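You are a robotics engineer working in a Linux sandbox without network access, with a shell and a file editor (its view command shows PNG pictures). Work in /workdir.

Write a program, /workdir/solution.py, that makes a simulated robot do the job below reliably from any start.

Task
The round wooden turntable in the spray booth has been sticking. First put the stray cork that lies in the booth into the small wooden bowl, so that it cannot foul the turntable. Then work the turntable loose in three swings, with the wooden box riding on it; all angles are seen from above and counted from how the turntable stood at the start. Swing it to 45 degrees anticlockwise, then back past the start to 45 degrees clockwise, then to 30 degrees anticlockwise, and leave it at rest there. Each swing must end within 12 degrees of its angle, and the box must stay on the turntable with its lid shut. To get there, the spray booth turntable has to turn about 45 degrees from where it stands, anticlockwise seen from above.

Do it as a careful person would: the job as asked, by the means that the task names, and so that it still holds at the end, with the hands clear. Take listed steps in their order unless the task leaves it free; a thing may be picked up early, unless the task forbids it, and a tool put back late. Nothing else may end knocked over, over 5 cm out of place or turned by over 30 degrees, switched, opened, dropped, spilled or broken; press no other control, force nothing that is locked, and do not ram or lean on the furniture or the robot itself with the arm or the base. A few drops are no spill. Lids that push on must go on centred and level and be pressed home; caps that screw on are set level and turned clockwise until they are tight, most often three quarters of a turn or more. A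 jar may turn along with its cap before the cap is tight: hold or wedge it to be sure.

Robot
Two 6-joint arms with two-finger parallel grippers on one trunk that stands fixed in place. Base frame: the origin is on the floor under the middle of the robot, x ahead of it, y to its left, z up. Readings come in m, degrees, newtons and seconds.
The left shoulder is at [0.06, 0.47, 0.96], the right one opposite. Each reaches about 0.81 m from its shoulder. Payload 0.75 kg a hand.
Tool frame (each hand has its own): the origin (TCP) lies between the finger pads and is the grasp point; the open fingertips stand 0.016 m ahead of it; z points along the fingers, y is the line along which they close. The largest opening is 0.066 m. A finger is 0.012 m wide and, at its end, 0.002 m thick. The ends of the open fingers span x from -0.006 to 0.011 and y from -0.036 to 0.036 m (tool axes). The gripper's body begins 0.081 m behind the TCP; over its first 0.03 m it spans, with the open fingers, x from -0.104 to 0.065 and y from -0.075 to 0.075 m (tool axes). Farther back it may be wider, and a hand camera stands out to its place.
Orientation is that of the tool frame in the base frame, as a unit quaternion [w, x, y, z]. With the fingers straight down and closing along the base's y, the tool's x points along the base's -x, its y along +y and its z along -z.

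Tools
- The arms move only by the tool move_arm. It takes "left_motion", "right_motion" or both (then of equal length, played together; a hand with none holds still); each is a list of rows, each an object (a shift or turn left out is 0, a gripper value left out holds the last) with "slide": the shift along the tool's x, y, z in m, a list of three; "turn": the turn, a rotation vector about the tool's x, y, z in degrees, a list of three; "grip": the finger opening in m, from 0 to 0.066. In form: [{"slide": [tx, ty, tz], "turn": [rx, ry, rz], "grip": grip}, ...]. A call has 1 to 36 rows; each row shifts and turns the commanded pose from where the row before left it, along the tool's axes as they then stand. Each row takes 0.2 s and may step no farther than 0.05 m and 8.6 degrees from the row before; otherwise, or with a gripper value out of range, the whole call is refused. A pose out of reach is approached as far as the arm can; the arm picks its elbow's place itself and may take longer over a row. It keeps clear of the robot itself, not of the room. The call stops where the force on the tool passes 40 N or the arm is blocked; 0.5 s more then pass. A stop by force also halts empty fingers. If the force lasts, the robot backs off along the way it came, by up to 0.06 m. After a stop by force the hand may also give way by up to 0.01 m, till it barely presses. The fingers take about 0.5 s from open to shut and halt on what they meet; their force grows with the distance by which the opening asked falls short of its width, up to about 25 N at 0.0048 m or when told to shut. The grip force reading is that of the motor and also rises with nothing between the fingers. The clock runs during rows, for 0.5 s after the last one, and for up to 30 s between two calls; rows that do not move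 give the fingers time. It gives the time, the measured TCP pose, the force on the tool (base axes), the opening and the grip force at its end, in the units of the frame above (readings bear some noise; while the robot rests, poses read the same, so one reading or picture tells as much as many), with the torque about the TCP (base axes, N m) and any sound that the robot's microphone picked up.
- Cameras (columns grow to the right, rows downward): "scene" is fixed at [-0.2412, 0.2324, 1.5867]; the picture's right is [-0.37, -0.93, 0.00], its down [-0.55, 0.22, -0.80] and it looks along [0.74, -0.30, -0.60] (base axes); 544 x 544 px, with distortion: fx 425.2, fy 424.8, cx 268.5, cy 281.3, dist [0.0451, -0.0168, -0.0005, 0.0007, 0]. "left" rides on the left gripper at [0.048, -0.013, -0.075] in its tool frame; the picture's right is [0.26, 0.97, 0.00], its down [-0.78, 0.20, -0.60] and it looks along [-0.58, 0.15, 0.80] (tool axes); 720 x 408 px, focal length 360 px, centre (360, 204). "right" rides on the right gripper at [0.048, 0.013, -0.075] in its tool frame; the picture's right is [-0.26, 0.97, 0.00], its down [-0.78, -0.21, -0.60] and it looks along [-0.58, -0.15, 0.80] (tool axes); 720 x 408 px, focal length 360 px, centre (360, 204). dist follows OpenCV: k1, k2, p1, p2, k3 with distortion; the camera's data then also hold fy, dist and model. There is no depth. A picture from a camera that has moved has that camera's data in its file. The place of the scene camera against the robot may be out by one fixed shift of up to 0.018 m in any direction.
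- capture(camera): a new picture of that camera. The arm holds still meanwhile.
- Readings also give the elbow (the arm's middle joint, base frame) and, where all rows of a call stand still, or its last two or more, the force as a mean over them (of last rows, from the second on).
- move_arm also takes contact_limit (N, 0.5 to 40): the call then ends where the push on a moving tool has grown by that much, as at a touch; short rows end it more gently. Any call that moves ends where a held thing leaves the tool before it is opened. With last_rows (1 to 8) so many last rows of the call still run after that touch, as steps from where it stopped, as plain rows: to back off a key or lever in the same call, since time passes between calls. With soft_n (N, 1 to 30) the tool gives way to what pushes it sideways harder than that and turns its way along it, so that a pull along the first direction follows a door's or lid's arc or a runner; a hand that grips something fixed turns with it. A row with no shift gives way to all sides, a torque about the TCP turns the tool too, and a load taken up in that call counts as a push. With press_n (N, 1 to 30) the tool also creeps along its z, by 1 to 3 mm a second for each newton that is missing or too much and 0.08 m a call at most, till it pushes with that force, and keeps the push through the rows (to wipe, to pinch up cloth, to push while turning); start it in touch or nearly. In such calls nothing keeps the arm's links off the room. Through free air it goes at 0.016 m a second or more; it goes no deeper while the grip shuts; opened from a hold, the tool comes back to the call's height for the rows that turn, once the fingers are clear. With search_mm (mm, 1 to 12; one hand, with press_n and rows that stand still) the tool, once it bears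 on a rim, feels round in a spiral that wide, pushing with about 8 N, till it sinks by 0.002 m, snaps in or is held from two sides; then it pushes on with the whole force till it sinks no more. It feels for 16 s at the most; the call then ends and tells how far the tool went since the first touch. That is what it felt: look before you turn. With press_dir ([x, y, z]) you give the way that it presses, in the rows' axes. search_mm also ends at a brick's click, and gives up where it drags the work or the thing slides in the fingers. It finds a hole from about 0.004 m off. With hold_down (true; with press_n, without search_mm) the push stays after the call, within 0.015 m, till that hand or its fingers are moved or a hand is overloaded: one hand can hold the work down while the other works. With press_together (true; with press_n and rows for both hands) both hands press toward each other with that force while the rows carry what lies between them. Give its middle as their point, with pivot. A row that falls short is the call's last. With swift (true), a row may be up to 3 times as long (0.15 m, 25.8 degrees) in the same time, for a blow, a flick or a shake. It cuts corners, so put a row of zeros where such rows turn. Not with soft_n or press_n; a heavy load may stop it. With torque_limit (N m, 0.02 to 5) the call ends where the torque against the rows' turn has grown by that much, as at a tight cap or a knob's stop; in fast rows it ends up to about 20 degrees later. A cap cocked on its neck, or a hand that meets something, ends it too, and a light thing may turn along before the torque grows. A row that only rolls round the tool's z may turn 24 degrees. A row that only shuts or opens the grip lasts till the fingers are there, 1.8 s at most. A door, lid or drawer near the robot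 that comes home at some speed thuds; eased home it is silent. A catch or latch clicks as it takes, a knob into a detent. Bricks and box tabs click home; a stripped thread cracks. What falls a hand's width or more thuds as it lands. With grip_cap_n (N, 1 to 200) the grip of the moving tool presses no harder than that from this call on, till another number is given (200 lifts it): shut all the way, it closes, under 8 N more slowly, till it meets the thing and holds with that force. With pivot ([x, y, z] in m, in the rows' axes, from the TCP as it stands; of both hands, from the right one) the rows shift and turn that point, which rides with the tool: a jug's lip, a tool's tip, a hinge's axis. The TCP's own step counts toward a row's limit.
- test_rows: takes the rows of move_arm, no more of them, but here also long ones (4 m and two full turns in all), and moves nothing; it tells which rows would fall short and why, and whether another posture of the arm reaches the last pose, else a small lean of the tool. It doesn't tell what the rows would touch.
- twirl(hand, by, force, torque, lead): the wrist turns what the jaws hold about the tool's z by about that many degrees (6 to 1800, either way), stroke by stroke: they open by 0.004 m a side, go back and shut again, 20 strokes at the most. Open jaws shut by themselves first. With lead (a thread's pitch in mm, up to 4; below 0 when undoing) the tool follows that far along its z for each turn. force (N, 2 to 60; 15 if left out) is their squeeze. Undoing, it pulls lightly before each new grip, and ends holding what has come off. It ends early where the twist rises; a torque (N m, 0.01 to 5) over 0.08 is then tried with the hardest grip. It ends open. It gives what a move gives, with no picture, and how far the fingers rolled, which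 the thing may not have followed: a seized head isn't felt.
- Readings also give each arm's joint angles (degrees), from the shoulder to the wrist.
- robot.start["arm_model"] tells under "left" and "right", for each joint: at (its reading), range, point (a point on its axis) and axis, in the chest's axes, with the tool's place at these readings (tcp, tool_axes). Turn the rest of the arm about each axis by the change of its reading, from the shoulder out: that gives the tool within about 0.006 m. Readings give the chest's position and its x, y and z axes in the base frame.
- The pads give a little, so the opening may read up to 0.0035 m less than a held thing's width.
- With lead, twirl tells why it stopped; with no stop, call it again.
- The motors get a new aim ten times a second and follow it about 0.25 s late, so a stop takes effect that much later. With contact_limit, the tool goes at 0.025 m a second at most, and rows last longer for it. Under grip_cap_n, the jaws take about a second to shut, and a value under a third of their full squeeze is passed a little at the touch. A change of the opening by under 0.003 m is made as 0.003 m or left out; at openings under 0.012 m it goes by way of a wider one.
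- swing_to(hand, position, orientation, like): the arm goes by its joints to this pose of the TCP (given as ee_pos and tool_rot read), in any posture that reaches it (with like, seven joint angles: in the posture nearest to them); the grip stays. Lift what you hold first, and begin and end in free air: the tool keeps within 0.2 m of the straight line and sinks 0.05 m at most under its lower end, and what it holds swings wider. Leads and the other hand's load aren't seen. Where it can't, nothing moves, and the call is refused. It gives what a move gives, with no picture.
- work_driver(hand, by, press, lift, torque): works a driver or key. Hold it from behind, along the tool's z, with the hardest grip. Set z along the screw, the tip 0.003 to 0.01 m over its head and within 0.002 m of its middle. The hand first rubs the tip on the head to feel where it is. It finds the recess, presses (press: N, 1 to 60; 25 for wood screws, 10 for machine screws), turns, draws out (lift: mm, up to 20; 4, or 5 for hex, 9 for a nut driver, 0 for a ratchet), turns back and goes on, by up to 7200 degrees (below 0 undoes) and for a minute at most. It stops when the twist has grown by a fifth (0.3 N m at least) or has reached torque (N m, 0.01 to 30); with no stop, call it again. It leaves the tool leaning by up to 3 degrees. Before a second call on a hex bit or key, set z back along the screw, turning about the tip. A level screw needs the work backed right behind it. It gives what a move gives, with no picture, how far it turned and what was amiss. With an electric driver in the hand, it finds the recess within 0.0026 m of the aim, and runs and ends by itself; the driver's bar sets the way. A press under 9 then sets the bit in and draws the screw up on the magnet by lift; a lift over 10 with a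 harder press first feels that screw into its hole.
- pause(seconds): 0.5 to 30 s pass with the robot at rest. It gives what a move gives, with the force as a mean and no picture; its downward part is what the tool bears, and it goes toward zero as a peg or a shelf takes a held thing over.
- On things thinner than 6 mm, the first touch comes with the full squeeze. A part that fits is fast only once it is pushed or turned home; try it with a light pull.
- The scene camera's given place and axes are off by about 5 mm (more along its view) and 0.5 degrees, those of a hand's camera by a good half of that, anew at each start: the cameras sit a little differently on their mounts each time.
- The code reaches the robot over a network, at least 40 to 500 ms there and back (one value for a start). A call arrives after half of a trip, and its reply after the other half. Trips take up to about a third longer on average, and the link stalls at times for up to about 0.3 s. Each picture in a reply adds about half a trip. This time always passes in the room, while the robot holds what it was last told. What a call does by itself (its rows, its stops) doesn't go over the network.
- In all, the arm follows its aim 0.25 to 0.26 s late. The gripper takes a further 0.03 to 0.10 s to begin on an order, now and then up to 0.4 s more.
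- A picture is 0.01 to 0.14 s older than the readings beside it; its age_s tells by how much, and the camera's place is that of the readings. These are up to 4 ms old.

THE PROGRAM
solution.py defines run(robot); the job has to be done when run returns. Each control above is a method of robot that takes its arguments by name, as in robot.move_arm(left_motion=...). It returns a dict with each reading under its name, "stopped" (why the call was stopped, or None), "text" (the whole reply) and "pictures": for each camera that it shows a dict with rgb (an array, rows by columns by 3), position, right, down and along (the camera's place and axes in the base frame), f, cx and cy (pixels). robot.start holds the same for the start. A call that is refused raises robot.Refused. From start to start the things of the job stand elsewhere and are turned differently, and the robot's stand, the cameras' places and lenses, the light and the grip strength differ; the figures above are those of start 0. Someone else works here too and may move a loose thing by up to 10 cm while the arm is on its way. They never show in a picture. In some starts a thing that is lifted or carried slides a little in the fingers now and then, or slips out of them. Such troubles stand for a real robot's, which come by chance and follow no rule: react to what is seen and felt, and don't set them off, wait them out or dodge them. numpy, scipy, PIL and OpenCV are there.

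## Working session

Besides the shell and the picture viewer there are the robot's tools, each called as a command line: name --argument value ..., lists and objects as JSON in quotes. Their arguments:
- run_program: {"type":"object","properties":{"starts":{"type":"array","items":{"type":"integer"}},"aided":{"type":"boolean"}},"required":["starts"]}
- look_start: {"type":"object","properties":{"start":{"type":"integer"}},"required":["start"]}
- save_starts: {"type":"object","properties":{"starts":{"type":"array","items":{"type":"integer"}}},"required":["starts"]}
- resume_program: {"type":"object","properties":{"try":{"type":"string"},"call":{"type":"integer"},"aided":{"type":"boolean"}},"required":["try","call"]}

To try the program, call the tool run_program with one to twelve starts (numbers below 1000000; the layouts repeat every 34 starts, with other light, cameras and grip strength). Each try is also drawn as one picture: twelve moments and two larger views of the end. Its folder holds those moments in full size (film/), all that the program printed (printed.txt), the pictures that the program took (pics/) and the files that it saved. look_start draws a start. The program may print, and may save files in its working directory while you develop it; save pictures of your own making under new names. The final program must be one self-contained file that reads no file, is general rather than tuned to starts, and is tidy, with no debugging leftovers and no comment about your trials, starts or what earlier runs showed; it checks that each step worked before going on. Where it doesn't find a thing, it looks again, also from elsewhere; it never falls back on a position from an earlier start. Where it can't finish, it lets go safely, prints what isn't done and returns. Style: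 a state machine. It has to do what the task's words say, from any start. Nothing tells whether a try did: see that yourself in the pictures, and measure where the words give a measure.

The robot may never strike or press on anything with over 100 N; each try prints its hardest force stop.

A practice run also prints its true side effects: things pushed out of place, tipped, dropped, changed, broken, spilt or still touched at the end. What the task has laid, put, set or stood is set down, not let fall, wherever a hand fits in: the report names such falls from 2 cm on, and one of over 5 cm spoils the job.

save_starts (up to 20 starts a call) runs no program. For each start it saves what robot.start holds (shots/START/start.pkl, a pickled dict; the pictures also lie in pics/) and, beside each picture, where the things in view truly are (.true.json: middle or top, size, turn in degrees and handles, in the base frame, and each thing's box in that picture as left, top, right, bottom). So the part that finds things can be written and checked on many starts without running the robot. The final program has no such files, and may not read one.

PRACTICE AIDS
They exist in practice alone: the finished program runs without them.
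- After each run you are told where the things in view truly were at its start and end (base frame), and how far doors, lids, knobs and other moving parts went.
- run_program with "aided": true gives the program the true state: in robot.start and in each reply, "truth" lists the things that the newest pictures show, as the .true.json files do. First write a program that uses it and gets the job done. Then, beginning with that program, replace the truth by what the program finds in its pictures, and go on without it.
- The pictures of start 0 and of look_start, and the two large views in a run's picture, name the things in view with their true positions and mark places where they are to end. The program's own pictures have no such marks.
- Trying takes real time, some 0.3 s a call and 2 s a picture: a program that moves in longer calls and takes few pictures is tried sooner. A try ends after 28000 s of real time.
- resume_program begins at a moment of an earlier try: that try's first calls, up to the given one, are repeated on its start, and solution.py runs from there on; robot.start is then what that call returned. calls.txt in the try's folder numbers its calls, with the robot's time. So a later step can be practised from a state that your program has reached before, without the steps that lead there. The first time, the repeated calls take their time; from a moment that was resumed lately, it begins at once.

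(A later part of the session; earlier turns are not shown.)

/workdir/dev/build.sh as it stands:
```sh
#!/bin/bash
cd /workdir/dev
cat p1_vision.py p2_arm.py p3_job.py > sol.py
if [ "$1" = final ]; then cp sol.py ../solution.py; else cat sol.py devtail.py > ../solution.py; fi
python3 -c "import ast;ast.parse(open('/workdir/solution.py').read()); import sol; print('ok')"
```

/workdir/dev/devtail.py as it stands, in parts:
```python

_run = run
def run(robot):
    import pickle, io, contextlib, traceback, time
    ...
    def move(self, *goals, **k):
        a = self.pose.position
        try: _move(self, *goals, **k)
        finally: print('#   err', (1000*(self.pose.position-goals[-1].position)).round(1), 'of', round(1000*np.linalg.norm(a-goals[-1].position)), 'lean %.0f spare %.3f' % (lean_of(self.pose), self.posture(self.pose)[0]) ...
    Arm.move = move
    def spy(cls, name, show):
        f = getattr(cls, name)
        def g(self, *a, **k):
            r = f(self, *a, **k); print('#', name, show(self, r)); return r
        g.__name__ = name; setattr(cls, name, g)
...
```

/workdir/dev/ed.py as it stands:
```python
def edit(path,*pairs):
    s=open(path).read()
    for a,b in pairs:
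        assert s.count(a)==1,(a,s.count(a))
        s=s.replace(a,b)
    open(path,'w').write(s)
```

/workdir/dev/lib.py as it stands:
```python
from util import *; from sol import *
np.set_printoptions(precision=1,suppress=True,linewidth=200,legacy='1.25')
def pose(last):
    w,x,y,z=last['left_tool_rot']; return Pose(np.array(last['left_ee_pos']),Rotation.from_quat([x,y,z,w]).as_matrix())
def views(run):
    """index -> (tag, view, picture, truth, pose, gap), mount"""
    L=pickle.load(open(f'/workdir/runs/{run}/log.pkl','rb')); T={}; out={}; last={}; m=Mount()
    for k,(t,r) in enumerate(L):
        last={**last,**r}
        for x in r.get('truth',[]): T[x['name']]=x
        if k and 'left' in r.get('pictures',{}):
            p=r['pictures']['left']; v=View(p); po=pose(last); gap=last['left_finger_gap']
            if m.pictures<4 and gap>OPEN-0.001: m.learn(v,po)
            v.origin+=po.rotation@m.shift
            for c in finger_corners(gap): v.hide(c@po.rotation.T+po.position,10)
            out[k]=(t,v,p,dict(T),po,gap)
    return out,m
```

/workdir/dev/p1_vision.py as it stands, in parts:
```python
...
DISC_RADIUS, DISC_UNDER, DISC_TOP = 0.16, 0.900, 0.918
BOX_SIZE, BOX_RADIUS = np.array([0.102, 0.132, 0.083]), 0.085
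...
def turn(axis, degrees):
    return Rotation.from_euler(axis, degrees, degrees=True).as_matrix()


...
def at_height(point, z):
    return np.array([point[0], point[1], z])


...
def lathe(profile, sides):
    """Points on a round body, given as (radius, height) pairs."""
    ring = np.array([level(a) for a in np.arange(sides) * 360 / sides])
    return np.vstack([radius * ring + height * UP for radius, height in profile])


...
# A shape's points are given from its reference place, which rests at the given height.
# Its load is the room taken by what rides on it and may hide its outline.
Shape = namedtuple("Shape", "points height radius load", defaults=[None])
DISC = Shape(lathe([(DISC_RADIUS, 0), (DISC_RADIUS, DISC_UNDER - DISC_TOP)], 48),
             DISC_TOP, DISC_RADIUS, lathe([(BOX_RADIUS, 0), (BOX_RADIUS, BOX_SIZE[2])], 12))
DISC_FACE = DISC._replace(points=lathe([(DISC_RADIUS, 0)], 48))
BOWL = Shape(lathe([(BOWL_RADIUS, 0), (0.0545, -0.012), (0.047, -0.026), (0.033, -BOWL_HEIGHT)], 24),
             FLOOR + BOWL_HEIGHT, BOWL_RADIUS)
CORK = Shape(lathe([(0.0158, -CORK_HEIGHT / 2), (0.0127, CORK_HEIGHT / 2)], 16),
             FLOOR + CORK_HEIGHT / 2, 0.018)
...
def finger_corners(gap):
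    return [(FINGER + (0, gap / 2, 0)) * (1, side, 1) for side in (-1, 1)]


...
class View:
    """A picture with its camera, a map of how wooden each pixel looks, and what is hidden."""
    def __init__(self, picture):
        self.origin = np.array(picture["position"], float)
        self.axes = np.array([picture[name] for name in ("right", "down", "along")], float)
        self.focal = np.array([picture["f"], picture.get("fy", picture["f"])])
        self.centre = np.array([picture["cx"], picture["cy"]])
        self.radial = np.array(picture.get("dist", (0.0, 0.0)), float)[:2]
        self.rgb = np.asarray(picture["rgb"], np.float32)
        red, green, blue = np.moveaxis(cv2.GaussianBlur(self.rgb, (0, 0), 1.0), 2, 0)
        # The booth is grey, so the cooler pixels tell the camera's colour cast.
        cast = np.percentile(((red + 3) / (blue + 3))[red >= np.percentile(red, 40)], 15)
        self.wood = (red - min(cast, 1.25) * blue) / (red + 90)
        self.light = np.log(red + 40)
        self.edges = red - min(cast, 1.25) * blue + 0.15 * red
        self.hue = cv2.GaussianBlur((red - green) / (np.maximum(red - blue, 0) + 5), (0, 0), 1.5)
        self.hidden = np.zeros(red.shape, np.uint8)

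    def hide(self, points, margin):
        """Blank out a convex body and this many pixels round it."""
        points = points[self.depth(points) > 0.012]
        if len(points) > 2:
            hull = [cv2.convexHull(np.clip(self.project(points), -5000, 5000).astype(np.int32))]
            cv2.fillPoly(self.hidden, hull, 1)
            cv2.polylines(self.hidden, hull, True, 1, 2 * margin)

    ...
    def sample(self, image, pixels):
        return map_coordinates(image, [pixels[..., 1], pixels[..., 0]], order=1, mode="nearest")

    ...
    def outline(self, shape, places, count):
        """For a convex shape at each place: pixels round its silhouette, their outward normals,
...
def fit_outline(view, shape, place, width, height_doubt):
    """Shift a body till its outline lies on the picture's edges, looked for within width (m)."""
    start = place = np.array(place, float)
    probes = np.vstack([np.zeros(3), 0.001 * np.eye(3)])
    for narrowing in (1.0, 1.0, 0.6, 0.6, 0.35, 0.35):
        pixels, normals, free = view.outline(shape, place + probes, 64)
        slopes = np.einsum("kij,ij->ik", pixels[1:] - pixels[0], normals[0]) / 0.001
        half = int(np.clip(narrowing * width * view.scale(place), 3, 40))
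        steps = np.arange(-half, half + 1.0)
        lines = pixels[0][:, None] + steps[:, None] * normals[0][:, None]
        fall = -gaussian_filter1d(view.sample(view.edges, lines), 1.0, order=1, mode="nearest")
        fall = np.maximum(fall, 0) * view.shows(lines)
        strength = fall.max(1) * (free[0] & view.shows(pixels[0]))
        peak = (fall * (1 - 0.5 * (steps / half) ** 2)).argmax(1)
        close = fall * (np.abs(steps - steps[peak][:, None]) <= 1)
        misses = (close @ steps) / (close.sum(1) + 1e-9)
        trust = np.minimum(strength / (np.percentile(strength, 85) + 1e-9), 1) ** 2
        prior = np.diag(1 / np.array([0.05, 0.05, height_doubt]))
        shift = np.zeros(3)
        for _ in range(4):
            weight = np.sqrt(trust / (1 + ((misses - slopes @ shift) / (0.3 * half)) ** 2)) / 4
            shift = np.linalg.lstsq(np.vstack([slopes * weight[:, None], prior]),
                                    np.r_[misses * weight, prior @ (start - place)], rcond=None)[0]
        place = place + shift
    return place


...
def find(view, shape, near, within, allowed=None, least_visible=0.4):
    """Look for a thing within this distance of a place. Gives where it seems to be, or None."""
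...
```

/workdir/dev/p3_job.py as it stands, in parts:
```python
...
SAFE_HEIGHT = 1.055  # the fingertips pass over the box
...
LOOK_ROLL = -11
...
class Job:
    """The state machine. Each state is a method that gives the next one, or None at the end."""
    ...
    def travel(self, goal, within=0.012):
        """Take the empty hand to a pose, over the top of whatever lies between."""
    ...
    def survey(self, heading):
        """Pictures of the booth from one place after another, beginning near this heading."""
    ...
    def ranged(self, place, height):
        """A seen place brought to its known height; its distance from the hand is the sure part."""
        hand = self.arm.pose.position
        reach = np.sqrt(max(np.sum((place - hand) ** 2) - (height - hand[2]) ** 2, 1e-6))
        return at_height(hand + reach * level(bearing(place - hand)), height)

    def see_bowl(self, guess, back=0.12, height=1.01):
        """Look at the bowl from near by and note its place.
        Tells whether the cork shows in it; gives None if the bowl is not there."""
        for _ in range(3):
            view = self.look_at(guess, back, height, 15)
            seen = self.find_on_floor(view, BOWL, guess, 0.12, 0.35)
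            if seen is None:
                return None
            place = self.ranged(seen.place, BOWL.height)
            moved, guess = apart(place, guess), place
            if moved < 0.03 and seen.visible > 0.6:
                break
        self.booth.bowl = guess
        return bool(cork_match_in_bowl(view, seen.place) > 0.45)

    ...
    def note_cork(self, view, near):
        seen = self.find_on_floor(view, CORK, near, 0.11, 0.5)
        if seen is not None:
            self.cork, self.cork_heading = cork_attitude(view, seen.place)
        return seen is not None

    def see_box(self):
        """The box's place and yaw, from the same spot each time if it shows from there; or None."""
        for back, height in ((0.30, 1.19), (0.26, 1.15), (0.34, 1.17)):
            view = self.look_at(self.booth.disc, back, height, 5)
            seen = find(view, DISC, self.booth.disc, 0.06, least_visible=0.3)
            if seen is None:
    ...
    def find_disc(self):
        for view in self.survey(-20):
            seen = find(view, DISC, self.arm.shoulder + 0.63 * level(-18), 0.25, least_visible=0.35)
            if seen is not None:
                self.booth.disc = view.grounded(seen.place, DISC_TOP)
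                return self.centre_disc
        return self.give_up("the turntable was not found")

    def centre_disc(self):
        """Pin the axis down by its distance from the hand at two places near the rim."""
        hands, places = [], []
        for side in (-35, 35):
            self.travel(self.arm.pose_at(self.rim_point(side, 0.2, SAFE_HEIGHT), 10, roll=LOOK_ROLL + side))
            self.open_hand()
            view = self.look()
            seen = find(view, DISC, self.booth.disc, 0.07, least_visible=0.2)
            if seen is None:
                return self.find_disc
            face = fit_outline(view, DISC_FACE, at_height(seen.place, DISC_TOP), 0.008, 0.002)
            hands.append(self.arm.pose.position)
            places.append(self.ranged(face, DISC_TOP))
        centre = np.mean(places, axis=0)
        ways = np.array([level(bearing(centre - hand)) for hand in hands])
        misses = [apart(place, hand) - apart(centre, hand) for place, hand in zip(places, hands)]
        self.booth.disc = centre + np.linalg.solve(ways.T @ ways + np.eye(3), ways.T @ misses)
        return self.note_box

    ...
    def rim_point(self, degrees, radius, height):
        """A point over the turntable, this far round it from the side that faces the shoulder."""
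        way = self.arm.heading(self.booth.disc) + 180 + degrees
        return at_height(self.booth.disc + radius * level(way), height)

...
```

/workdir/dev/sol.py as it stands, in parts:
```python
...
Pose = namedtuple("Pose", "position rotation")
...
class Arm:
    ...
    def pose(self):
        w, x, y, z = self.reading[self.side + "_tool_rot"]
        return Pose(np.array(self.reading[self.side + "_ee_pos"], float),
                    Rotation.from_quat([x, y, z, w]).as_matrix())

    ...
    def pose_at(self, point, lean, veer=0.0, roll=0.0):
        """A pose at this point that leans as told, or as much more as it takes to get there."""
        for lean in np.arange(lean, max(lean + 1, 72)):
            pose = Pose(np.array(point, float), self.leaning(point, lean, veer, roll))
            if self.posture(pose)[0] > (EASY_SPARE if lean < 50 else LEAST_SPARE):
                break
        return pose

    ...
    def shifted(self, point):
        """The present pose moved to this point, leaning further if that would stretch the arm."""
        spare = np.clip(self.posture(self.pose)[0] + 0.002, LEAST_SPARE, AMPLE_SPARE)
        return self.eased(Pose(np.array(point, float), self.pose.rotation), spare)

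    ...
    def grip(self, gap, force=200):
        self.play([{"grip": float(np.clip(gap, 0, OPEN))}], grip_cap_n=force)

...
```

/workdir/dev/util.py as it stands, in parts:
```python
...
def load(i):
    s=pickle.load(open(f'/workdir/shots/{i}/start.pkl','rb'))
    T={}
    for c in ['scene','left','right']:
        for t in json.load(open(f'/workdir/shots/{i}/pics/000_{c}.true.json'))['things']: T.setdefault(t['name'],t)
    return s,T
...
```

```bash
cd /workdir/dev && cat > k13.py <<'E'
from lib import *
import glob,os
if not os.path.exists('floor.pkl'):
    S=[]
    for run in sorted(glob.glob('/workdir/runs/0[01]*/log.pkl')):
        run=run.split('/')[-2]
        if run<'007' or run in('008_start11','009_start9'): continue
        V,m=views(run)
        S+=[(run,k,t,{**p,'position':v.origin.copy()},po,gap,T) for k,(t,v,p,T,po,gap) in V.items() if any(x in t for x in('find_bowl','find_cork','check_cork','reach_for','take_cork'))]
    pickle.dump(S,open('floor.pkl','wb'))
S=pickle.load(open('floor.pkl','rb')); R={}
for run,k,t,p,po,gap,T in S:
    v=View(p); [v.hide(c@po.rotation.T+po.position,10) for c in finger_corners(gap)]; e=v.edges
    bowl='bowl' in t; sh=BOWL if bowl else CORK; kind=('bowl' if bowl else 'cork')+(' far' if 'survey' in t else ' near')
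    g=at_height(T['nut bowl' if bowl else 'bottle cork']['centre'],sh.height); r=[]
    for mode in ('edges','wood'):
        v.edges=e if mode=='edges' else v.wood
        s=find(v,sh,g,0.06,least_visible=0.35)
        r.append((s.match,1000*(np.linalg.norm(s.place-po.position)-np.linalg.norm(g-po.position))) if s else (0,np.nan))
    R.setdefault(kind,[]).append(r)
np.set_printoptions(precision=2)
for kind,r in R.items():
    r=np.array(r)
    for i,mode in enumerate(('edges','wood')): print(kind,mode,len(r),np.sort(r[:,i,0])[:12],'range err %.1f %.1f max %.1f'%(np.nanmean(r[:,i,1]),np.nanstd(r[:,i,1]),np.nanmax(np.abs(r[:,i,1]))))
E
time python3 k13.py
```

```text
bowl far edges 28 [0.77 0.8  0.87 0.87 0.89 0.89 0.89 0.89 0.9  0.91 0.92 0.92] range err -7.2 7.6 max 17.6
bowl far wood 28 [0.77 0.83 0.83 0.86 0.86 0.87 0.87 0.87 0.88 0.89 0.89 0.92] range err -13.6 9.5 max 26.9
bowl near edges 56 [0.71 0.74 0.76 0.77 0.79 0.81 0.82 0.83 0.86 0.87 0.89 0.89] range err 1.4 3.5 max 8.1
bowl near wood 56 [0.7  0.71 0.79 0.81 0.81 0.85 0.85 0.85 0.86 0.87 0.87 0.87] range err -1.9 3.7 max 10.1
cork far edges 48 [0. 0. 0. 0. 0. 0. 0. 0. 0. 0. 0. 0.] range err 6.6 12.6 max 33.0
cork far wood 48 [0. 0. 0. 0. 0. 0. 0. 0. 0. 0. 0. 0.] range err 0.3 12.0 max 25.5
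cork near edges 117 [0.   0.74 0.76 0.78 0.78 0.79 0.8  0.81 0.83 0.86 0.87 0.87] range err 2.8 4.6 max 15.2
cork near wood 117 [0.   0.69 0.74 0.77 0.77 0.77 0.77 0.77 0.79 0.83 0.84 0.86] range err -0.5 4.2 max 10.5
real	0m36.357s
user	0m34.980s
sys	0m1.374s
```

```bash
cd /workdir/dev && python3 - <<'E'
from ed import edit
edit('p1_vision.py',
('''# Its load is the room taken by what rides on it and may hide its outline.
Shape = namedtuple("Shape", "points height radius load", defaults=[None])
''','''# Its load is the room taken by what rides on it and may hide its outline. Where its flank lies
# in shade, only colour tells its outline.
Shape = namedtuple("Shape", "points height radius load shaded", defaults=[None, False])
'''),
('(BOX_RADIUS, BOX_SIZE[2])], 12))','(BOX_RADIUS, BOX_SIZE[2])], 12), shaded=True)'),
('lathe([(DISC_RADIUS, 0)], 48))','lathe([(DISC_RADIUS, 0)], 48), shaded=False)'),
('''    probes = np.vstack([np.zeros(3), 0.001 * np.eye(3)])
''','''    probes = np.vstack([np.zeros(3), 0.001 * np.eye(3)])
    layer = view.wood if shape.shaded else view.bright_wood
'''),
('view.sample(view.edges, lines)','view.sample(layer, lines)'),
('self.edges = red','self.bright_wood = red'))
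edit('p3_job.py',
('''        for view in self.survey(-20):
            seen = find(view, DISC''','''        for view in self.survey((-20, -38, -5)[(self.visits["find_disc"] - 1) % 3]):
            seen = find(view, DISC'''),
('''        for side in (-35, 35):
            self.travel(self.arm.pose_at(self.rim_point(side, 0.2, SAFE_HEIGHT), 10, roll=LOOK_ROLL + side))
''','''        for side, radius in ((-35, 0.21), (35, 0.21), (-20, 0.25), (20, 0.25), (0, 0.28)):
            self.travel(self.arm.pose_at(self.rim_point(side, radius, SAFE_HEIGHT), 10, roll=LOOK_ROLL + side))
'''),
('''            if seen is None:
                return self.find_disc
            face = fit_outline(view, DISC_FACE, at_height(seen.place, DISC_TOP), 0.008, 0.002)
            hands.append(self.arm.pose.position)
            places.append(self.ranged(face, DISC_TOP))
''','''            if seen is not None:
                face = fit_outline(view, DISC_FACE, at_height(seen.place, DISC_TOP), 0.008, 0.002)
                hands.append(self.arm.pose.position)
                places.append(self.ranged(face, DISC_TOP))
            if len(places) == 2:
                break
        else:
            return self.find_disc
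'''))
E
grep -n "\.edges" p*.py; ./build.sh
cat >> devtail.py <<'E'
E
python3 - <<'E'
from ed import edit
edit('/workdir/dev/devtail.py',('''    def spy(cls''','''    _carry = Job.carry_to; dropped = []
    def carry_to(self, point, lean):
        if DROP and len(dropped) < DROP:
            dropped.append(1); here = self.arm.pose
            mid = at_height(here.position + (point-here.position)*np.random.default_rng(int(1e4*here.position[0])).uniform(0.1, 0.9), 0.95)
            self.arm.move(self.arm.shifted(at_height(here.position, 0.95)))
            self.arm.move(Pose(mid, self.arm.pose_at(mid, 50).rotation@turn('z', 25)))
            self.arm.grip(0.05); self.arm.grip(0); print('forced drop')
            return False
        return _carry(self, point, lean)
    Job.carry_to = carry_to
    def spy(cls'''),('_run = run\n','DROP = 1\n_run = run\n'))
E
./build.sh
```

```text
ok
ok
```

```bash
cd /workdir/dev && cat devtail.py && cat build.sh && wc -l p1_vision.py p2_arm.py p3_job.py
```

```text
DROP = 1
_run = run
def run(robot):
    import pickle, io, contextlib, traceback, time
    log = [('start', robot.start)]; truth = {}; out = io.StringIO()
    class Spy:
        start, Refused = robot.start, robot.Refused
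        def __getattr__(s, name):
            def call(**k):
                r = getattr(robot, name)(**k)
                st = [f.name for f in traceback.extract_stack() if f.name not in ('call','run','g','move','<module>','play','_run_code','_run_module_as_main')]
                tag = ('cap ' if name == 'capture' else 'move ') + '/'.join(st)
                log.append((tag, {**r, 'args': k}))
                if name == 'capture':
                    for t in r.get('truth', []): truth[t['name']] = t
                    g = lambda n, k: truth.get(n, {}).get(k)
                    print(len(log)-1, tag, '| cork', g('bottle cork', 'centre'), g('bottle cork', 'tilt'), 'bowl', g('nut bowl', 'centre'), 'tt', g('spray booth turntable', 'now'))
                else:
                    print(len(log)-1, tag, r['left_ee_pos'], 'F', r['left_contact_force'], r['left_finger_gap'], r['stopped'] or '', 't', r['clock'])
                return r
            return call
    _move = Arm.move
    def move(self, *goals, **k):
        a = self.pose.position
        try: _move(self, *goals, **k)
        finally: print('#   err', (1000*(self.pose.position-goals[-1].position)).round(1), 'of', round(1000*np.linalg.norm(a-goals[-1].position)), 'lean %.0f spare %.3f' % (lean_of(self.pose), self.posture(self.pose)[0]))
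    Arm.move = move
    _carry = Job.carry_to; dropped = []
    def carry_to(self, point, lean):
        if DROP and len(dropped) < DROP:
            dropped.append(1); here = self.arm.pose
            mid = at_height(here.position + (point-here.position)*np.random.default_rng(int(1e4*here.position[0])).uniform(0.1, 0.9), 0.95)
            self.arm.move(self.arm.shifted(at_height(here.position, 0.95)))
            self.arm.move(Pose(mid, self.arm.pose_at(mid, 50).rotation@turn('z', 25)))
            self.arm.grip(0.05); self.arm.grip(0); print('forced drop')
            return False
        return _carry(self, point, lean)
    Job.carry_to = carry_to
    def spy(cls, name, show):
        f = getattr(cls, name)
        def g(self, *a, **k):
            r = f(self, *a, **k); print('#', name, show(self, r)); return r
        g.__name__ = name; setattr(cls, name, g)
    spy(Job, 'note_cork', lambda s, r: (r, s.cork, s.cork_heading, 'tool', s.arm.pose.rotation.T@(s.cork-s.arm.pose.position) if r else 0))
    spy(Job, 'plan_grasp', lambda s, r: (r, round(s.booth.clearance(s.grasp_pose(r), r.opening), 3), round(floor_clearance(s.grasp_pose(r), r.opening), 3)))
    spy(Job, 'see_bowl', lambda s, r: (r, s.booth.bowl))
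    spy(Job, 'see_bowl_holding', lambda s, r: (r, s.booth.bowl, s.hold.middle))
    spy(Job, 'plan_release', lambda s, r: (r.position, round(lean_of(r)), 'drop', round(r.position[2]-s.cork_bottom(r.rotation)-(s.booth.bowl[2]-0.03), 3)))
    spy(Job, 'see_box', lambda s, r: (r, 'arc', s.arc, 'disc', s.booth.disc))
    np.set_printoptions(precision=4, suppress=True, legacy='1.25')
    try:
        with contextlib.redirect_stdout(out):
            _run(Spy())
    finally:
        open('trace.txt', 'w').write(out.getvalue())
        pickle.dump(log, open('log.pkl', 'wb'))
        print('\n'.join(l[:150] for l in out.getvalue().splitlines() if not l[:1].isdigit() and not l.startswith('#')))
#!/bin/bash
cd /workdir/dev
cat p1_vision.py p2_arm.py p3_job.py > sol.py
if [ "$1" = final ]; then cp sol.py ../solution.py; else cat sol.py devtail.py > ../solution.py; fi
python3 -c "import ast;ast.parse(open('/workdir/solution.py').read()); import sol; print('ok')"
  368 p1_vision.py
  255 p2_arm.py
  590 p3_job.py
 1213 total
```

```bash
cd /workdir/dev && cat p3_job.py
```

```text
# ---------------------------------------------------------------- the job

SAFE_HEIGHT = 1.055  # the fingertips pass over the box
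CARRY_HEIGHT = BOWL.height + 0.014  # of the held cork's lowest point
# In the tool frame: where the cork is pinched, and how far short of that the hand stops to look.
PINCH, STAND_OFFS = np.array([0, 0, 0.008]), ((-0.02, 0, 0.075), (-0.005, 0, 0.04))
TOUCH_GRIP, HOLD_GRIP = 5, 15
RELEASE_OPENING = 0.009  # more would put the flared fingers on the bowl's rim
PRESS_RADIUS, PRESS_LEAN, PRESS_FORCE = 0.132, 25, 8
TOUCH_HEIGHT = DISC_TOP + 0.019  # of the TCP, with the shut fingertips on the disc
# The gap between the fingers lies to the left of the way that the hand points.
LOOK_ROLL = -11
# Places to survey from: heading and distance from the shoulder, height, lean, roll.
SURVEY = [(-20, 0.29, 1.17, 0, 0), (-40, 0.29, 1.17, 0, 0), (-56, 0.29, 1.15, 0, 0), (0, 0.28, 1.15, 0, 5),
          (-30, 0.42, 1.17, 5, 0), (-38, 0.42, 1.13, 5, -22), (-8, 0.42, 1.15, 5, 15)]

Grasp = namedtuple("Grasp", "lean veer roll opening")
# The held cork's points and middle in the tool frame, and the pose in which it was taken.
Hold = namedtuple("Hold", "points middle taken")


class Job:
    """The state machine. Each state is a method that gives the next one, or None at the end."""

    VISITS = 8  # to one state, within one step of the job

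    def __init__(self, robot):
        self.robot, self.arm, self.booth = robot, Arm(robot, "left"), Booth()
        self.mount, self.visits = Mount(), Counter()
        self.cork = None  # where it was last seen
        self.cork_heading = None  # the way of its axis, when it lies on its side
        self.grasp, self.failed_grasps, self.hold = None, [], None
        self.released = False  # whether it was last let go within the bowl
        self.cork_done = False
        self.angle = 0.0  # of the turntable, when it was last measured
        self.arc = 0.0  # how far the fingertips have gone round on it since
        self.swings_left = list(SWINGS)
        self.faults = []

    def run(self):
        state = self.clear_the_way
        while state is not None:
            name = state.__name__
            self.visits[name] += 1
            try:
                state = state() if self.visits[name] <= self.VISITS else self.give_up(f"'{name}' kept failing")
            except (Stopped, self.robot.Refused) as why:
                print(f"'{name}' was stopped: {why}")
                state = self.after_stop(state)

    # ---- travelling and looking

    def holding(self):
        return self.hold is not None and 0.018 < self.arm.gap < 0.045

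    def picture(self):
        view, pose = View(self.robot.capture(camera="left")["pictures"]["left"]), self.arm.pose
        if self.mount.pictures < 4 and self.arm.gap > OPEN - 0.001:
            self.mount.learn(view, pose)
        view.origin += pose.rotation @ self.mount.shift
        return view

    def hide_fingers(self, view):
        for corners in finger_corners(self.arm.gap):
            view.hide(corners @ self.arm.pose.rotation.T + self.arm.pose.position, 10)
        return view

    def look(self):
        return self.hide_fingers(self.picture())

    def open_hand(self):
        if self.arm.gap < OPEN - 0.003:
            self.arm.grip(OPEN)

    def rise(self):
        """Lift the hand straight out from among the things, then on till it is above them."""
        here = self.arm.pose
        if here.position[2] < SAFE_HEIGHT - 0.025:
            clear = self.arm.shifted(at_height(here.position, max(here.position[2], BOWL.height + 0.05)))
            above = at_height(here.position, SAFE_HEIGHT + 0.005)
            above -= 0.6 * max(apart(above, self.arm.shoulder) - 0.6, 0) * level(self.arm.heading(above))
            self.arm.move(clear, self.arm.shifted(above), step=0.03)

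    def travel(self, goal, within=0.012):
        """Take the empty hand to a pose, over the top of whatever lies between."""
        here = self.arm.pose
        direct = False
        if self.booth.box is not None:
            rooms = [self.booth.clearance(pose, self.arm.gap) for pose in subdivide([here, goal], 0.02)]
            direct = min(rooms) > np.clip(rooms[-1] - 0.002, 0.015, 0.03)
        if not direct or (apart(here.position, goal.position) > 0.06 and here.position[2] < 0.97):
            self.rise()
            if goal.position[2] < SAFE_HEIGHT:
                self.arm.move(self.arm.eased(Pose(at_height(goal.position, SAFE_HEIGHT), goal.rotation), EASY_SPARE))
        self.arm.move(goal, step=0.03)
        self.arm.settle(goal, within)

    def look_at(self, place, back, height, lean):
        """A picture of a place from this far before it, in the gap between the fingers."""
        point = at_height(place - back * level(self.arm.heading(place)), height)
        pose = self.arm.pose_at(point, lean, veer=LOOK_ROLL)
        while self.booth.clearance(pose, OPEN) < 0.025 and point[2] < SAFE_HEIGHT + 0.03:
            point = point + 0.015 * UP
            pose = self.arm.pose_at(point, lean, veer=LOOK_ROLL)
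        self.travel(pose, 0.02)
        self.open_hand()
        return self.look()

    def survey(self, heading):
        """Pictures of the booth from one place after another, beginning near this heading."""
        for way, distance, height, lean, roll in sorted(SURVEY, key=lambda s: (s[1] > 0.3, abs(s[0] - heading))):
            point = at_height(self.arm.shoulder + distance * level(way), height)
            self.travel(self.arm.pose_at(point, lean, roll=LOOK_ROLL + roll), 0.03)
            self.open_hand()
            yield self.look()
        yield View(self.robot.capture(camera="scene")["pictures"]["scene"])

    def hide_known(self, view, shape, place):
        """Blank out a known thing where it shows in this picture."""
        doubt = 0.01 + 0.08 * apart(place, view.origin)
        seen = find(view, shape, place, doubt, least_visible=0.2)
        points = shape.points if shape.load is None else np.vstack([shape.points, shape.load])
        view.hide(points + (seen.place if seen else place), 3)

    def find_on_floor(self, view, shape, near, within, least_visible):
        margin = shape.radius - 0.03

        def allowed(places):
            return self.booth.inside(places, margin) & (apart(places, self.booth.disc) > DISC_RADIUS + margin)

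        self.hide_known(view, DISC, self.booth.disc)
        if shape is not BOWL:
            self.hide_known(view, BOWL, self.booth.bowl)
        return find(view, shape, near, within, allowed, least_visible)

    def ranged(self, place, height):
        """A seen place brought to its known height; its distance from the hand is the sure part."""
        hand = self.arm.pose.position
        reach = np.sqrt(max(np.sum((place - hand) ** 2) - (height - hand[2]) ** 2, 1e-6))
        return at_height(hand + reach * level(bearing(place - hand)), height)

    def see_bowl(self, guess, back=0.12, height=1.01):
        """Look at the bowl from near by and note its place.
        Tells whether the cork shows in it; gives None if the bowl is not there."""
        for _ in range(3):
            view = self.look_at(guess, back, height, 15)
            seen = self.find_on_floor(view, BOWL, guess, 0.12, 0.35)
            if seen is None:
                return None
            place = self.ranged(seen.place, BOWL.height)
            moved, guess = apart(place, guess), place
            if moved < 0.03 and seen.visible > 0.6:
                break
        self.booth.bowl = guess
        return bool(cork_match_in_bowl(view, seen.place) > 0.45)

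    def see_cork(self, guess):
        """Look at the cork from near by and note how it lies. Tells whether it is there."""
        for _ in range(3):
            view = self.look_at(guess, 0.09, 0.99, 15)
            if not self.note_cork(view, guess):
                return False
            self.cork = self.ranged(self.cork, CORK.height)
            moved, guess = apart(self.cork, guess), self.cork
            if moved < 0.03:
                break
        return True

    def note_cork(self, view, near):
        seen = self.find_on_floor(view, CORK, near, 0.11, 0.5)
        if seen is not None:
            self.cork, self.cork_heading = cork_attitude(view, seen.place)
        return seen is not None

    def see_box(self):
        """The box's place and yaw, from the same spot each time if it shows from there; or None."""
        for back, height in ((0.30, 1.19), (0.26, 1.15), (0.34, 1.17)):
            view = self.look_at(self.booth.disc, back, height, 5)
            seen = find(view, DISC, self.booth.disc, 0.06, least_visible=0.3)
            if seen is None:
                continue
            place = view.straighten(seen.place, DISC_TOP)
            box = find_box(view, place, 0.021)
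            if box is None or box.match < 0.65:
                box = find_box(view, place, 0.105)
            if box is not None:
                return box._replace(place=box.place - place + self.booth.disc)
        return None

    # ---- states: getting ready

    def clear_the_way(self):
        """Draw the idle right hand out of the booth's mouth."""
        right = Arm(self.robot, "right")
        right.play([{}])
        here = right.pose.position
        if here[1] > -0.28:
            back, aside = np.array([0.17, here[1] - 0.03, 1.15]), np.array([0.17, -0.3, 1.15])
            right.move(right.pose_at(back, 0, roll=-30), right.pose_at(aside, 0))
        return self.find_disc

    def find_disc(self):
        for view in self.survey((-20, -38, -5)[(self.visits["find_disc"] - 1) % 3]):
            seen = find(view, DISC, self.arm.shoulder + 0.63 * level(-18), 0.25, least_visible=0.35)
            if seen is not None:
                self.booth.disc = view.grounded(seen.place, DISC_TOP)
                return self.centre_disc
        return self.give_up("the turntable was not found")

    def centre_disc(self):
        """Pin the axis down by its distance from the hand at two places near the rim."""
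        hands, places = [], []
        for side, radius in ((-35, 0.21), (35, 0.21), (-20, 0.25), (20, 0.25), (0, 0.28)):
            self.travel(self.arm.pose_at(self.rim_point(side, radius, SAFE_HEIGHT), 10, roll=LOOK_ROLL + side))
            self.open_hand()
            view = self.look()
            seen = find(view, DISC, self.booth.disc, 0.07, least_visible=0.2)
            if seen is not None:
                face = fit_outline(view, DISC_FACE, at_height(seen.place, DISC_TOP), 0.008, 0.002)
                hands.append(self.arm.pose.position)
                places.append(self.ranged(face, DISC_TOP))
            if len(places) == 2:
                break
        else:
            return self.find_disc
        centre = np.mean(places, axis=0)
        ways = np.array([level(bearing(centre - hand)) for hand in hands])
        misses = [apart(place, hand) - apart(centre, hand) for place, hand in zip(places, hands)]
        self.booth.disc = centre + np.linalg.solve(ways.T @ ways + np.eye(3), ways.T @ misses)
        return self.note_box

    def note_box(self):
        """See where the box stands; the turntable's angle is counted from its first yaw."""
        if not self.update_angle():
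            return self.find_disc
        return self.swing if self.cork_done else self.find_bowl

    # ---- states: the cork

    def find_bowl(self):
        self.booth.bowl = None
        for view in self.survey(-42):
            seen = self.find_on_floor(view, BOWL, self.booth.disc, 0.5, 0.5)
            filled = None if seen is None else self.see_bowl(view.grounded(seen.place, BOWL.height))
            if filled is not None:
                return self.cork_is_in if filled and self.visits["find_cork"] else self.find_cork
        return self.give_up("the bowl was not found")

    def find_cork(self):
        for view in self.survey(-38 if self.cork is None else self.arm.heading(self.cork)):
            seen = self.find_on_floor(view, CORK, self.booth.disc, 0.5, 0.55)
            if seen is not None and self.see_cork(at_height(seen.place, CORK.height)):
                return self.reach_for_cork
        if self.released:
            print("The cork does not show clearly in the bowl, but it was let go there and lies nowhere else.")
            return self.cork_is_in
        return self.find_bowl if self.visits["find_cork"] < 4 else self.give_up("the cork was not found")

    def grasp_pose(self, grasp, stand_off=(0, 0, 0)):
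        """The pose that has the cork's upper half between the fingertips, or this far short of it."""
        rotation = self.arm.leaning(self.cork, grasp.lean, grasp.veer, grasp.roll)
        height = np.clip(self.cork[2], CORK.height - 0.007, CORK.height + 0.01)
        above = 0.003 if self.cork_heading is None else 0.001
        return Pose(at_height(self.cork, height + above) - rotation @ (PINCH + stand_off), rotation)

    def plan_grasp(self):
        """The grasp that keeps clearest, with a lean near the one needed over the bowl."""
        wanted = min(lean_of(self.arm.pose_at(self.booth.bowl, 20)), 38)

        def awkwardness(grasp):
            pose = self.grasp_pose(grasp)
            spare, bend = self.arm.posture(pose)
            askew = 0
            if self.cork_heading is not None:
                askew = abs(wrap(bearing(pose.rotation[:, 1]) - self.cork_heading, 90))
            return (8000 * max(0.006 - floor_clearance(pose, grasp.opening), 0) + 2 * max(25 - bend, 0)
                    + 8000 * max(LEAST_SPARE - spare, 0) + 300 * max(EASY_SPARE - spare, 0)
                    + 0.3 * abs(grasp.lean - wanted) + 0.2 * abs(grasp.veer) + 0.2 * abs(grasp.roll)
                    + 0.5 * askew + 700 * (OPEN - grasp.opening))

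        def risk(grasp):
            room = min(self.booth.clearance(self.grasp_pose(grasp, stand_off), grasp.opening)
                       for stand_off in (*STAND_OFFS, (0, 0, 0)))
            tried = sum(abs(grasp.roll - other.roll) < 20 and abs(grasp.lean - other.lean) < 10
                        for other in self.failed_grasps)
            return 3000 * max(0.02 - room, 0) + 9000 * max(0.007 - room, 0) + 15 * tried

        grasps = map(Grasp._make, grid(np.arange(6, 61, 4), span(30, 15), span(105, 15), [OPEN, 0.052]))
        best, least = None, np.inf
        for cost, grasp in sorted((awkwardness(grasp), grasp) for grasp in grasps):
            if cost > least:
                break
            cost += risk(grasp)
            if cost < least:
                best, least = grasp, cost
        return best

    def cork_stays(self):
        """Look at the cork again. Tells whether it is still about where it was."""
        guess = self.cork
        return self.note_cork(self.look(), guess) and apart(self.cork, guess) < 0.025

    def reach_for_cork(self):
        """Close in on the cork, looking again at each stage."""
        self.released = False
        self.grasp = self.plan_grasp()
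        if self.arm.posture(self.grasp_pose(self.grasp))[0] < 0.003:
            return self.give_up("the cork lies out of reach")
        self.travel(self.grasp_pose(self.grasp, STAND_OFFS[0]), 0.006)
        if self.grasp.opening < OPEN:
            self.arm.grip(self.grasp.opening)
        if not self.cork_stays():
            return self.refind_cork
        self.arm.settle(self.grasp_pose(self.grasp, STAND_OFFS[1]), 0.006)
        return self.take_cork if self.cork_stays() else self.refind_cork

    def take_cork(self):
        """Bring the fingers round the cork till it shows between them, and grip it gently first."""
        self.failed_grasps.append(self.grasp)
        for slack in (0.004, 0.005, 0.007):
            if not (self.arm.settle(self.grasp_pose(self.grasp), 0.004, step=0.012) and self.cork_stays()):
                return self.refind_cork
            pose = self.arm.pose
            miss = pose.rotation.T @ (self.grasp_pose(self.grasp).position - pose.position)
            if (np.abs(miss) < slack + np.array([0, 0.004, 0.002])).all():
                break
        else:
            return self.refind_cork
        self.arm.grip(0, TOUCH_GRIP)
        if not 0.023 < self.arm.gap < 0.037:
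            self.arm.grip(self.grasp.opening)
            return self.refind_cork
        self.arm.grip(0, HOLD_GRIP)
        self.failed_grasps.pop()
        self.hold = Hold(cork_shape(self.cork_heading).points @ pose.rotation,
                         pose.rotation.T @ (self.cork - pose.position) * (1, 0, 1), pose)
        return self.carry_cork

    def refind_cork(self):
        """The cork is not where it was: look about there first."""
        return self.reach_for_cork if self.see_cork(self.cork) else self.find_cork

    def cork_bottom(self, rotation):
        """How far the held cork reaches down from the TCP."""
        return -((self.hold.points + self.hold.middle) @ rotation.T)[:, 2].min()

    def carrying_pose(self, point, lean):
        pose = self.arm.pose_at(at_height(point, CARRY_HEIGHT + 0.025), lean)
        return Pose(at_height(point, CARRY_HEIGHT + self.cork_bottom(pose.rotation)), pose.rotation)

    def carry_to(self, point, lean):
        """Carry the cork to a point, round the turntable. Tells whether it is still held."""
        here = self.arm.pose
        lifted = at_height(here.position, CARRY_HEIGHT + self.cork_bottom(here.rotation))
        self.arm.settle(self.arm.shifted(lifted), 0.007)
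        if self.holding():
            poses = [self.carrying_pose(p, lean) for p in self.booth.way_round(lifted, point)]
            self.arm.move(*poses, step=0.025)
            self.arm.settle(poses[-1], 0.01)
        return self.holding()

    def see_bowl_holding(self):
        """Note how the cork now sits in the fingers, and see the bowl past it.
        Gives how far the bowl is from where it was thought to be, or None."""
        view, pose = self.picture(), self.arm.pose
        shape = CORK._replace(points=self.hold.points @ pose.rotation.T)
        place = pose.position + pose.rotation @ self.hold.middle
        fitted, sharpness = polish(view, shape, place, 0.006)
        if sharpness > 0.65:
            place = fitted
            self.hold = self.hold._replace(middle=pose.rotation.T @ (place - pose.position))
        self.hide_fingers(view)
        view.hide(shape.points + place, 8)
        seen = (self.find_on_floor(view, BOWL, self.booth.bowl, 0.03, 0.2)
                or self.find_on_floor(view, BOWL, self.booth.bowl, 0.12, 0.25))
        if seen is None:
            return None
        moved = apart(seen.place, self.booth.bowl)
        self.booth.bowl = at_height(seen.place, np.clip(seen.place[2], BOWL.height - 0.005, BOWL.height + 0.009))
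        return moved

    def carry_cork(self):
        """Bring the cork up to the bowl and see where the bowl is now."""
        way = self.arm.heading(self.booth.bowl)
        for back, lean in ((0.055, 38), (0.02, 38), (0.11, 50)):
            if not self.carry_to(self.booth.bowl - back * level(way), lean):
                return self.lost_cork
            moved = self.see_bowl_holding()
            if moved is not None:
                return self.set_down_cork if moved < 0.025 else self.carry_cork
        self.put_back_cork()
        return self.find_bowl

    def plan_release(self):
        """The pose that holds the cork lowest over the bowl's bottom with the fingers clear of it."""
        bowl, gap = self.booth.bowl, self.arm.gap + RELEASE_OPENING
        fingers, options = finger_points(gap), []
        for lean, ahead in grid(np.arange(15, 71, 2.5), span(0.012, 0.004)):
            rotation = self.arm.leaning(bowl, lean)
            spot = bowl + ahead * level(self.arm.heading(bowl)) - rotation @ self.hold.middle
            lowest = bowl[2] - BOWL_HEIGHT + BOWL_BASE + self.cork_bottom(rotation)
            for drop in np.arange(0.002, 0.03, 0.002):
                pose = Pose(at_height(spot, lowest + drop), rotation)
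                if bowl_distance(fingers @ rotation.T + pose.position, bowl).min() > 0.004:
                    break
            room = min(self.booth.clearance(pose, self.arm.gap), floor_clearance(pose, gap))
            cost = (1000 * drop + 300 * abs(ahead) + 0.3 * abs(lean - lean_of(self.hold.taken))
                    + 2000 * max(LEAST_SPARE - self.arm.posture(pose)[0], 0) + 5000 * max(0.004 - room, 0))
            options.append((cost, pose))
        return min(options, key=lambda option: option[0])[1]

    def set_down_cork(self):
        """Lower the cork into the bowl, let go and lift the fingers straight out."""
        release = self.plan_release()
        if self.arm.posture(release)[0] < 0.003:
            return self.give_up("the bowl stands out of reach")
        self.arm.settle(self.carrying_pose(release.position, lean_of(release)), 0.007)
        if not self.holding():
            return self.lost_cork
        moved = self.see_bowl_holding()
        if moved is not None and moved > 0.025:
            return self.carry_cork
        release = self.plan_release()
        self.arm.settle(Pose(release.position + 0.014 * UP, release.rotation), 0.005, step=0.012)
        arrived = self.arm.settle(release, 0.005, step=0.008)
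        if not self.holding():
            return self.lost_cork
        if not arrived:
            return self.carry_cork
        self.cork, self.released = self.booth.bowl, True
        self.let_go()
        return self.check_cork

    def let_go(self):
        self.arm.grip(self.arm.gap + RELEASE_OPENING)
        self.hold = None
        self.arm.move(self.arm.shifted(self.arm.pose.position + 0.04 * UP), step=0.012)

    def put_back_cork(self):
        """Set the cork down where it was taken from."""
        taken = self.hold.taken
        if self.carry_to(taken.position, lean_of(taken)):
            self.arm.settle(taken, 0.005, step=0.012)
        self.let_go()

    def lost_cork(self):
        print("The cork has left the fingers; looking for it.")
        self.hold, self.cork = None, self.arm.pose.position
        self.rise()
        self.open_hand()
        return self.check_cork

    def check_cork(self):
        """See whether the cork lies in the bowl, from a second place if need be."""
        for back, height in ((0.12, 1.01), (0.08, 1.0)):
            filled = self.see_bowl(self.booth.bowl, back, height)
            if filled is None:
                return self.find_bowl
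            if filled:
                return self.cork_is_in
        return self.find_cork

    def cork_is_in(self):
        self.cork_done = True
        self.visits.clear()
        return self.note_box

    # ---- states: the turntable

    def rim_point(self, degrees, radius, height):
        """A point over the turntable, this far round it from the side that faces the shoulder."""
        way = self.arm.heading(self.booth.disc) + 180 + degrees
        return at_height(self.booth.disc + radius * level(way), height)

    def pressing_pose(self, degrees, height):
        return self.arm.pose_at(self.rim_point(degrees, PRESS_RADIUS, height), PRESS_LEAN)

    def rim_angle(self):
        """How far round the turntable the hand is."""
        return wrap(bearing(self.arm.pose.position - self.booth.disc) - self.arm.heading(self.booth.disc) - 180, 360)

    def box_after(self, degrees):
        """The box's place once the disc has turned this far."""
        return self.booth.disc + turn("z", degrees) @ (self.booth.box.place - self.booth.disc)

    def plan_stroke(self, wanted):
        """Where round the disc to begin a stroke: about its near side, and clear of the box."""
        def cost(middle):
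            room = min(box_distance(hand_points(self.pressing_pose(middle + (part - 0.5) * wanted, TOUCH_HEIGHT), 0),
                                    self.box_after(part * wanted)).min() for part in (0, 0.5, 1))
            return abs(middle) + 5000 * max(0.005 - room, 0)

        return min(span(45, 15), key=cost) - wanted / 2

    def drag_to(self, degrees):
        """Take the disc along with the pressing fingertips, till they are this far round."""
        start, height = self.rim_angle(), self.arm.pose.position[2]
        angles = np.linspace(start, degrees, int(abs(degrees - start) / 5) + 2)[1:]
        try:
            self.arm.press_along(PRESS_FORCE, [self.pressing_pose(angle, height) for angle in angles])
        finally:
            self.arc += self.rim_angle() - start

    def swing(self):
        """Press the shut fingertips on the disc and take it round towards the next angle."""
        wanted = float(np.clip(self.swings_left[0] - self.angle, -100, 100))
        self.arm.grip(0)
        self.travel(self.pressing_pose(self.plan_stroke(wanted), TOUCH_HEIGHT + 0.025))
        for rows in (15, 5, 5, 5):
            height = self.arm.pose.position[2]
            self.arm.press_along(PRESS_FORCE, still_rows=rows)
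            if self.arm.pose.position[2] > height - 0.0015:
                break
        if abs(self.arm.pose.position[2] - TOUCH_HEIGHT) > 0.015:
            print("The fingertips did not land on the disc; looking at it again.")
            return self.centre_disc
        end = self.rim_angle() + wanted
        if abs(wanted) > 25:
            self.drag_to(end - np.sign(wanted) * 12)
        self.drag_to(end)
        return self.measure_swing

    def update_angle(self):
        """Reckon the disc's angle from the box's yaw and the fingertips' arc. Tells if the box shows."""
        box = self.see_box()
        if box is None:
            return False
        slip = wrap(box.yaw - (self.booth.box or box).yaw - self.arc, 180)
        if self.booth.box is not None and apart(box.place, self.box_after(self.arc + slip)) > 0.03:
            slip = 0.0  # the box was moved, so its yaw tells nothing
        elif abs(slip) < 7:
            slip *= 0.75  # the two agree within their errors
        self.angle += self.arc + slip
        self.arc, self.booth.box = 0.0, box
        return True

    def measure_swing(self):
        """Go on with this swing if it is short, else with the next."""
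        if not self.update_angle():
            return self.give_up("the box no longer shows on the turntable")
        goal = self.swings_left[0]
        short = (goal - self.angle) * np.sign(goal)
        if short > 5:
            return self.swing
        print(f"The swing to {goal:.0f} degrees ended at {self.angle:.0f}.")
        if short < -SWING_LIMIT:
            self.faults.append(f"the swing to {goal:.0f} degrees went too far")
            if len(self.swings_left) == 1:
                return self.swing
        self.swings_left.pop(0)
        self.visits.clear()
        return self.swing if self.swings_left else self.finish

    # ---- states: trouble and the end

    def after_stop(self, state):
        """The state to go on with when a move has ended early."""
        if state == self.swing:
            return self.measure_swing if self.arc else self.swing
        if self.hold is not None:
            return self.carry_cork if self.holding() else self.lost_cork
        if state in (self.reach_for_cork, self.take_cork):
            return self.refind_cork
        return self.check_cork if state == self.set_down_cork else state

    def give_up(self, why):
        self.faults.append(why)
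        self.visits.clear()
        return self.finish

    def finish(self):
        """Let go of the cork if it is held, lift the hand clear and report."""
        for step in (self.put_back_cork, self.rise) if self.holding() else (self.rise,):
            try:
                step()
            except (Stopped, self.robot.Refused) as why:
                self.faults.append(f"the hand could not be brought clear ({why})")
        if not self.cork_done:
            self.faults.append("the cork is not in the bowl")
        self.faults += [f"the swing to {goal:.0f} degrees was not made" for goal in self.swings_left]
        if self.faults:
            print("Not done: " + "; ".join(self.faults) + ".")
        else:
            print("Done: the cork is in the bowl and the turntable has made its three swings.")


def run(robot):
    Job(robot).run()
```

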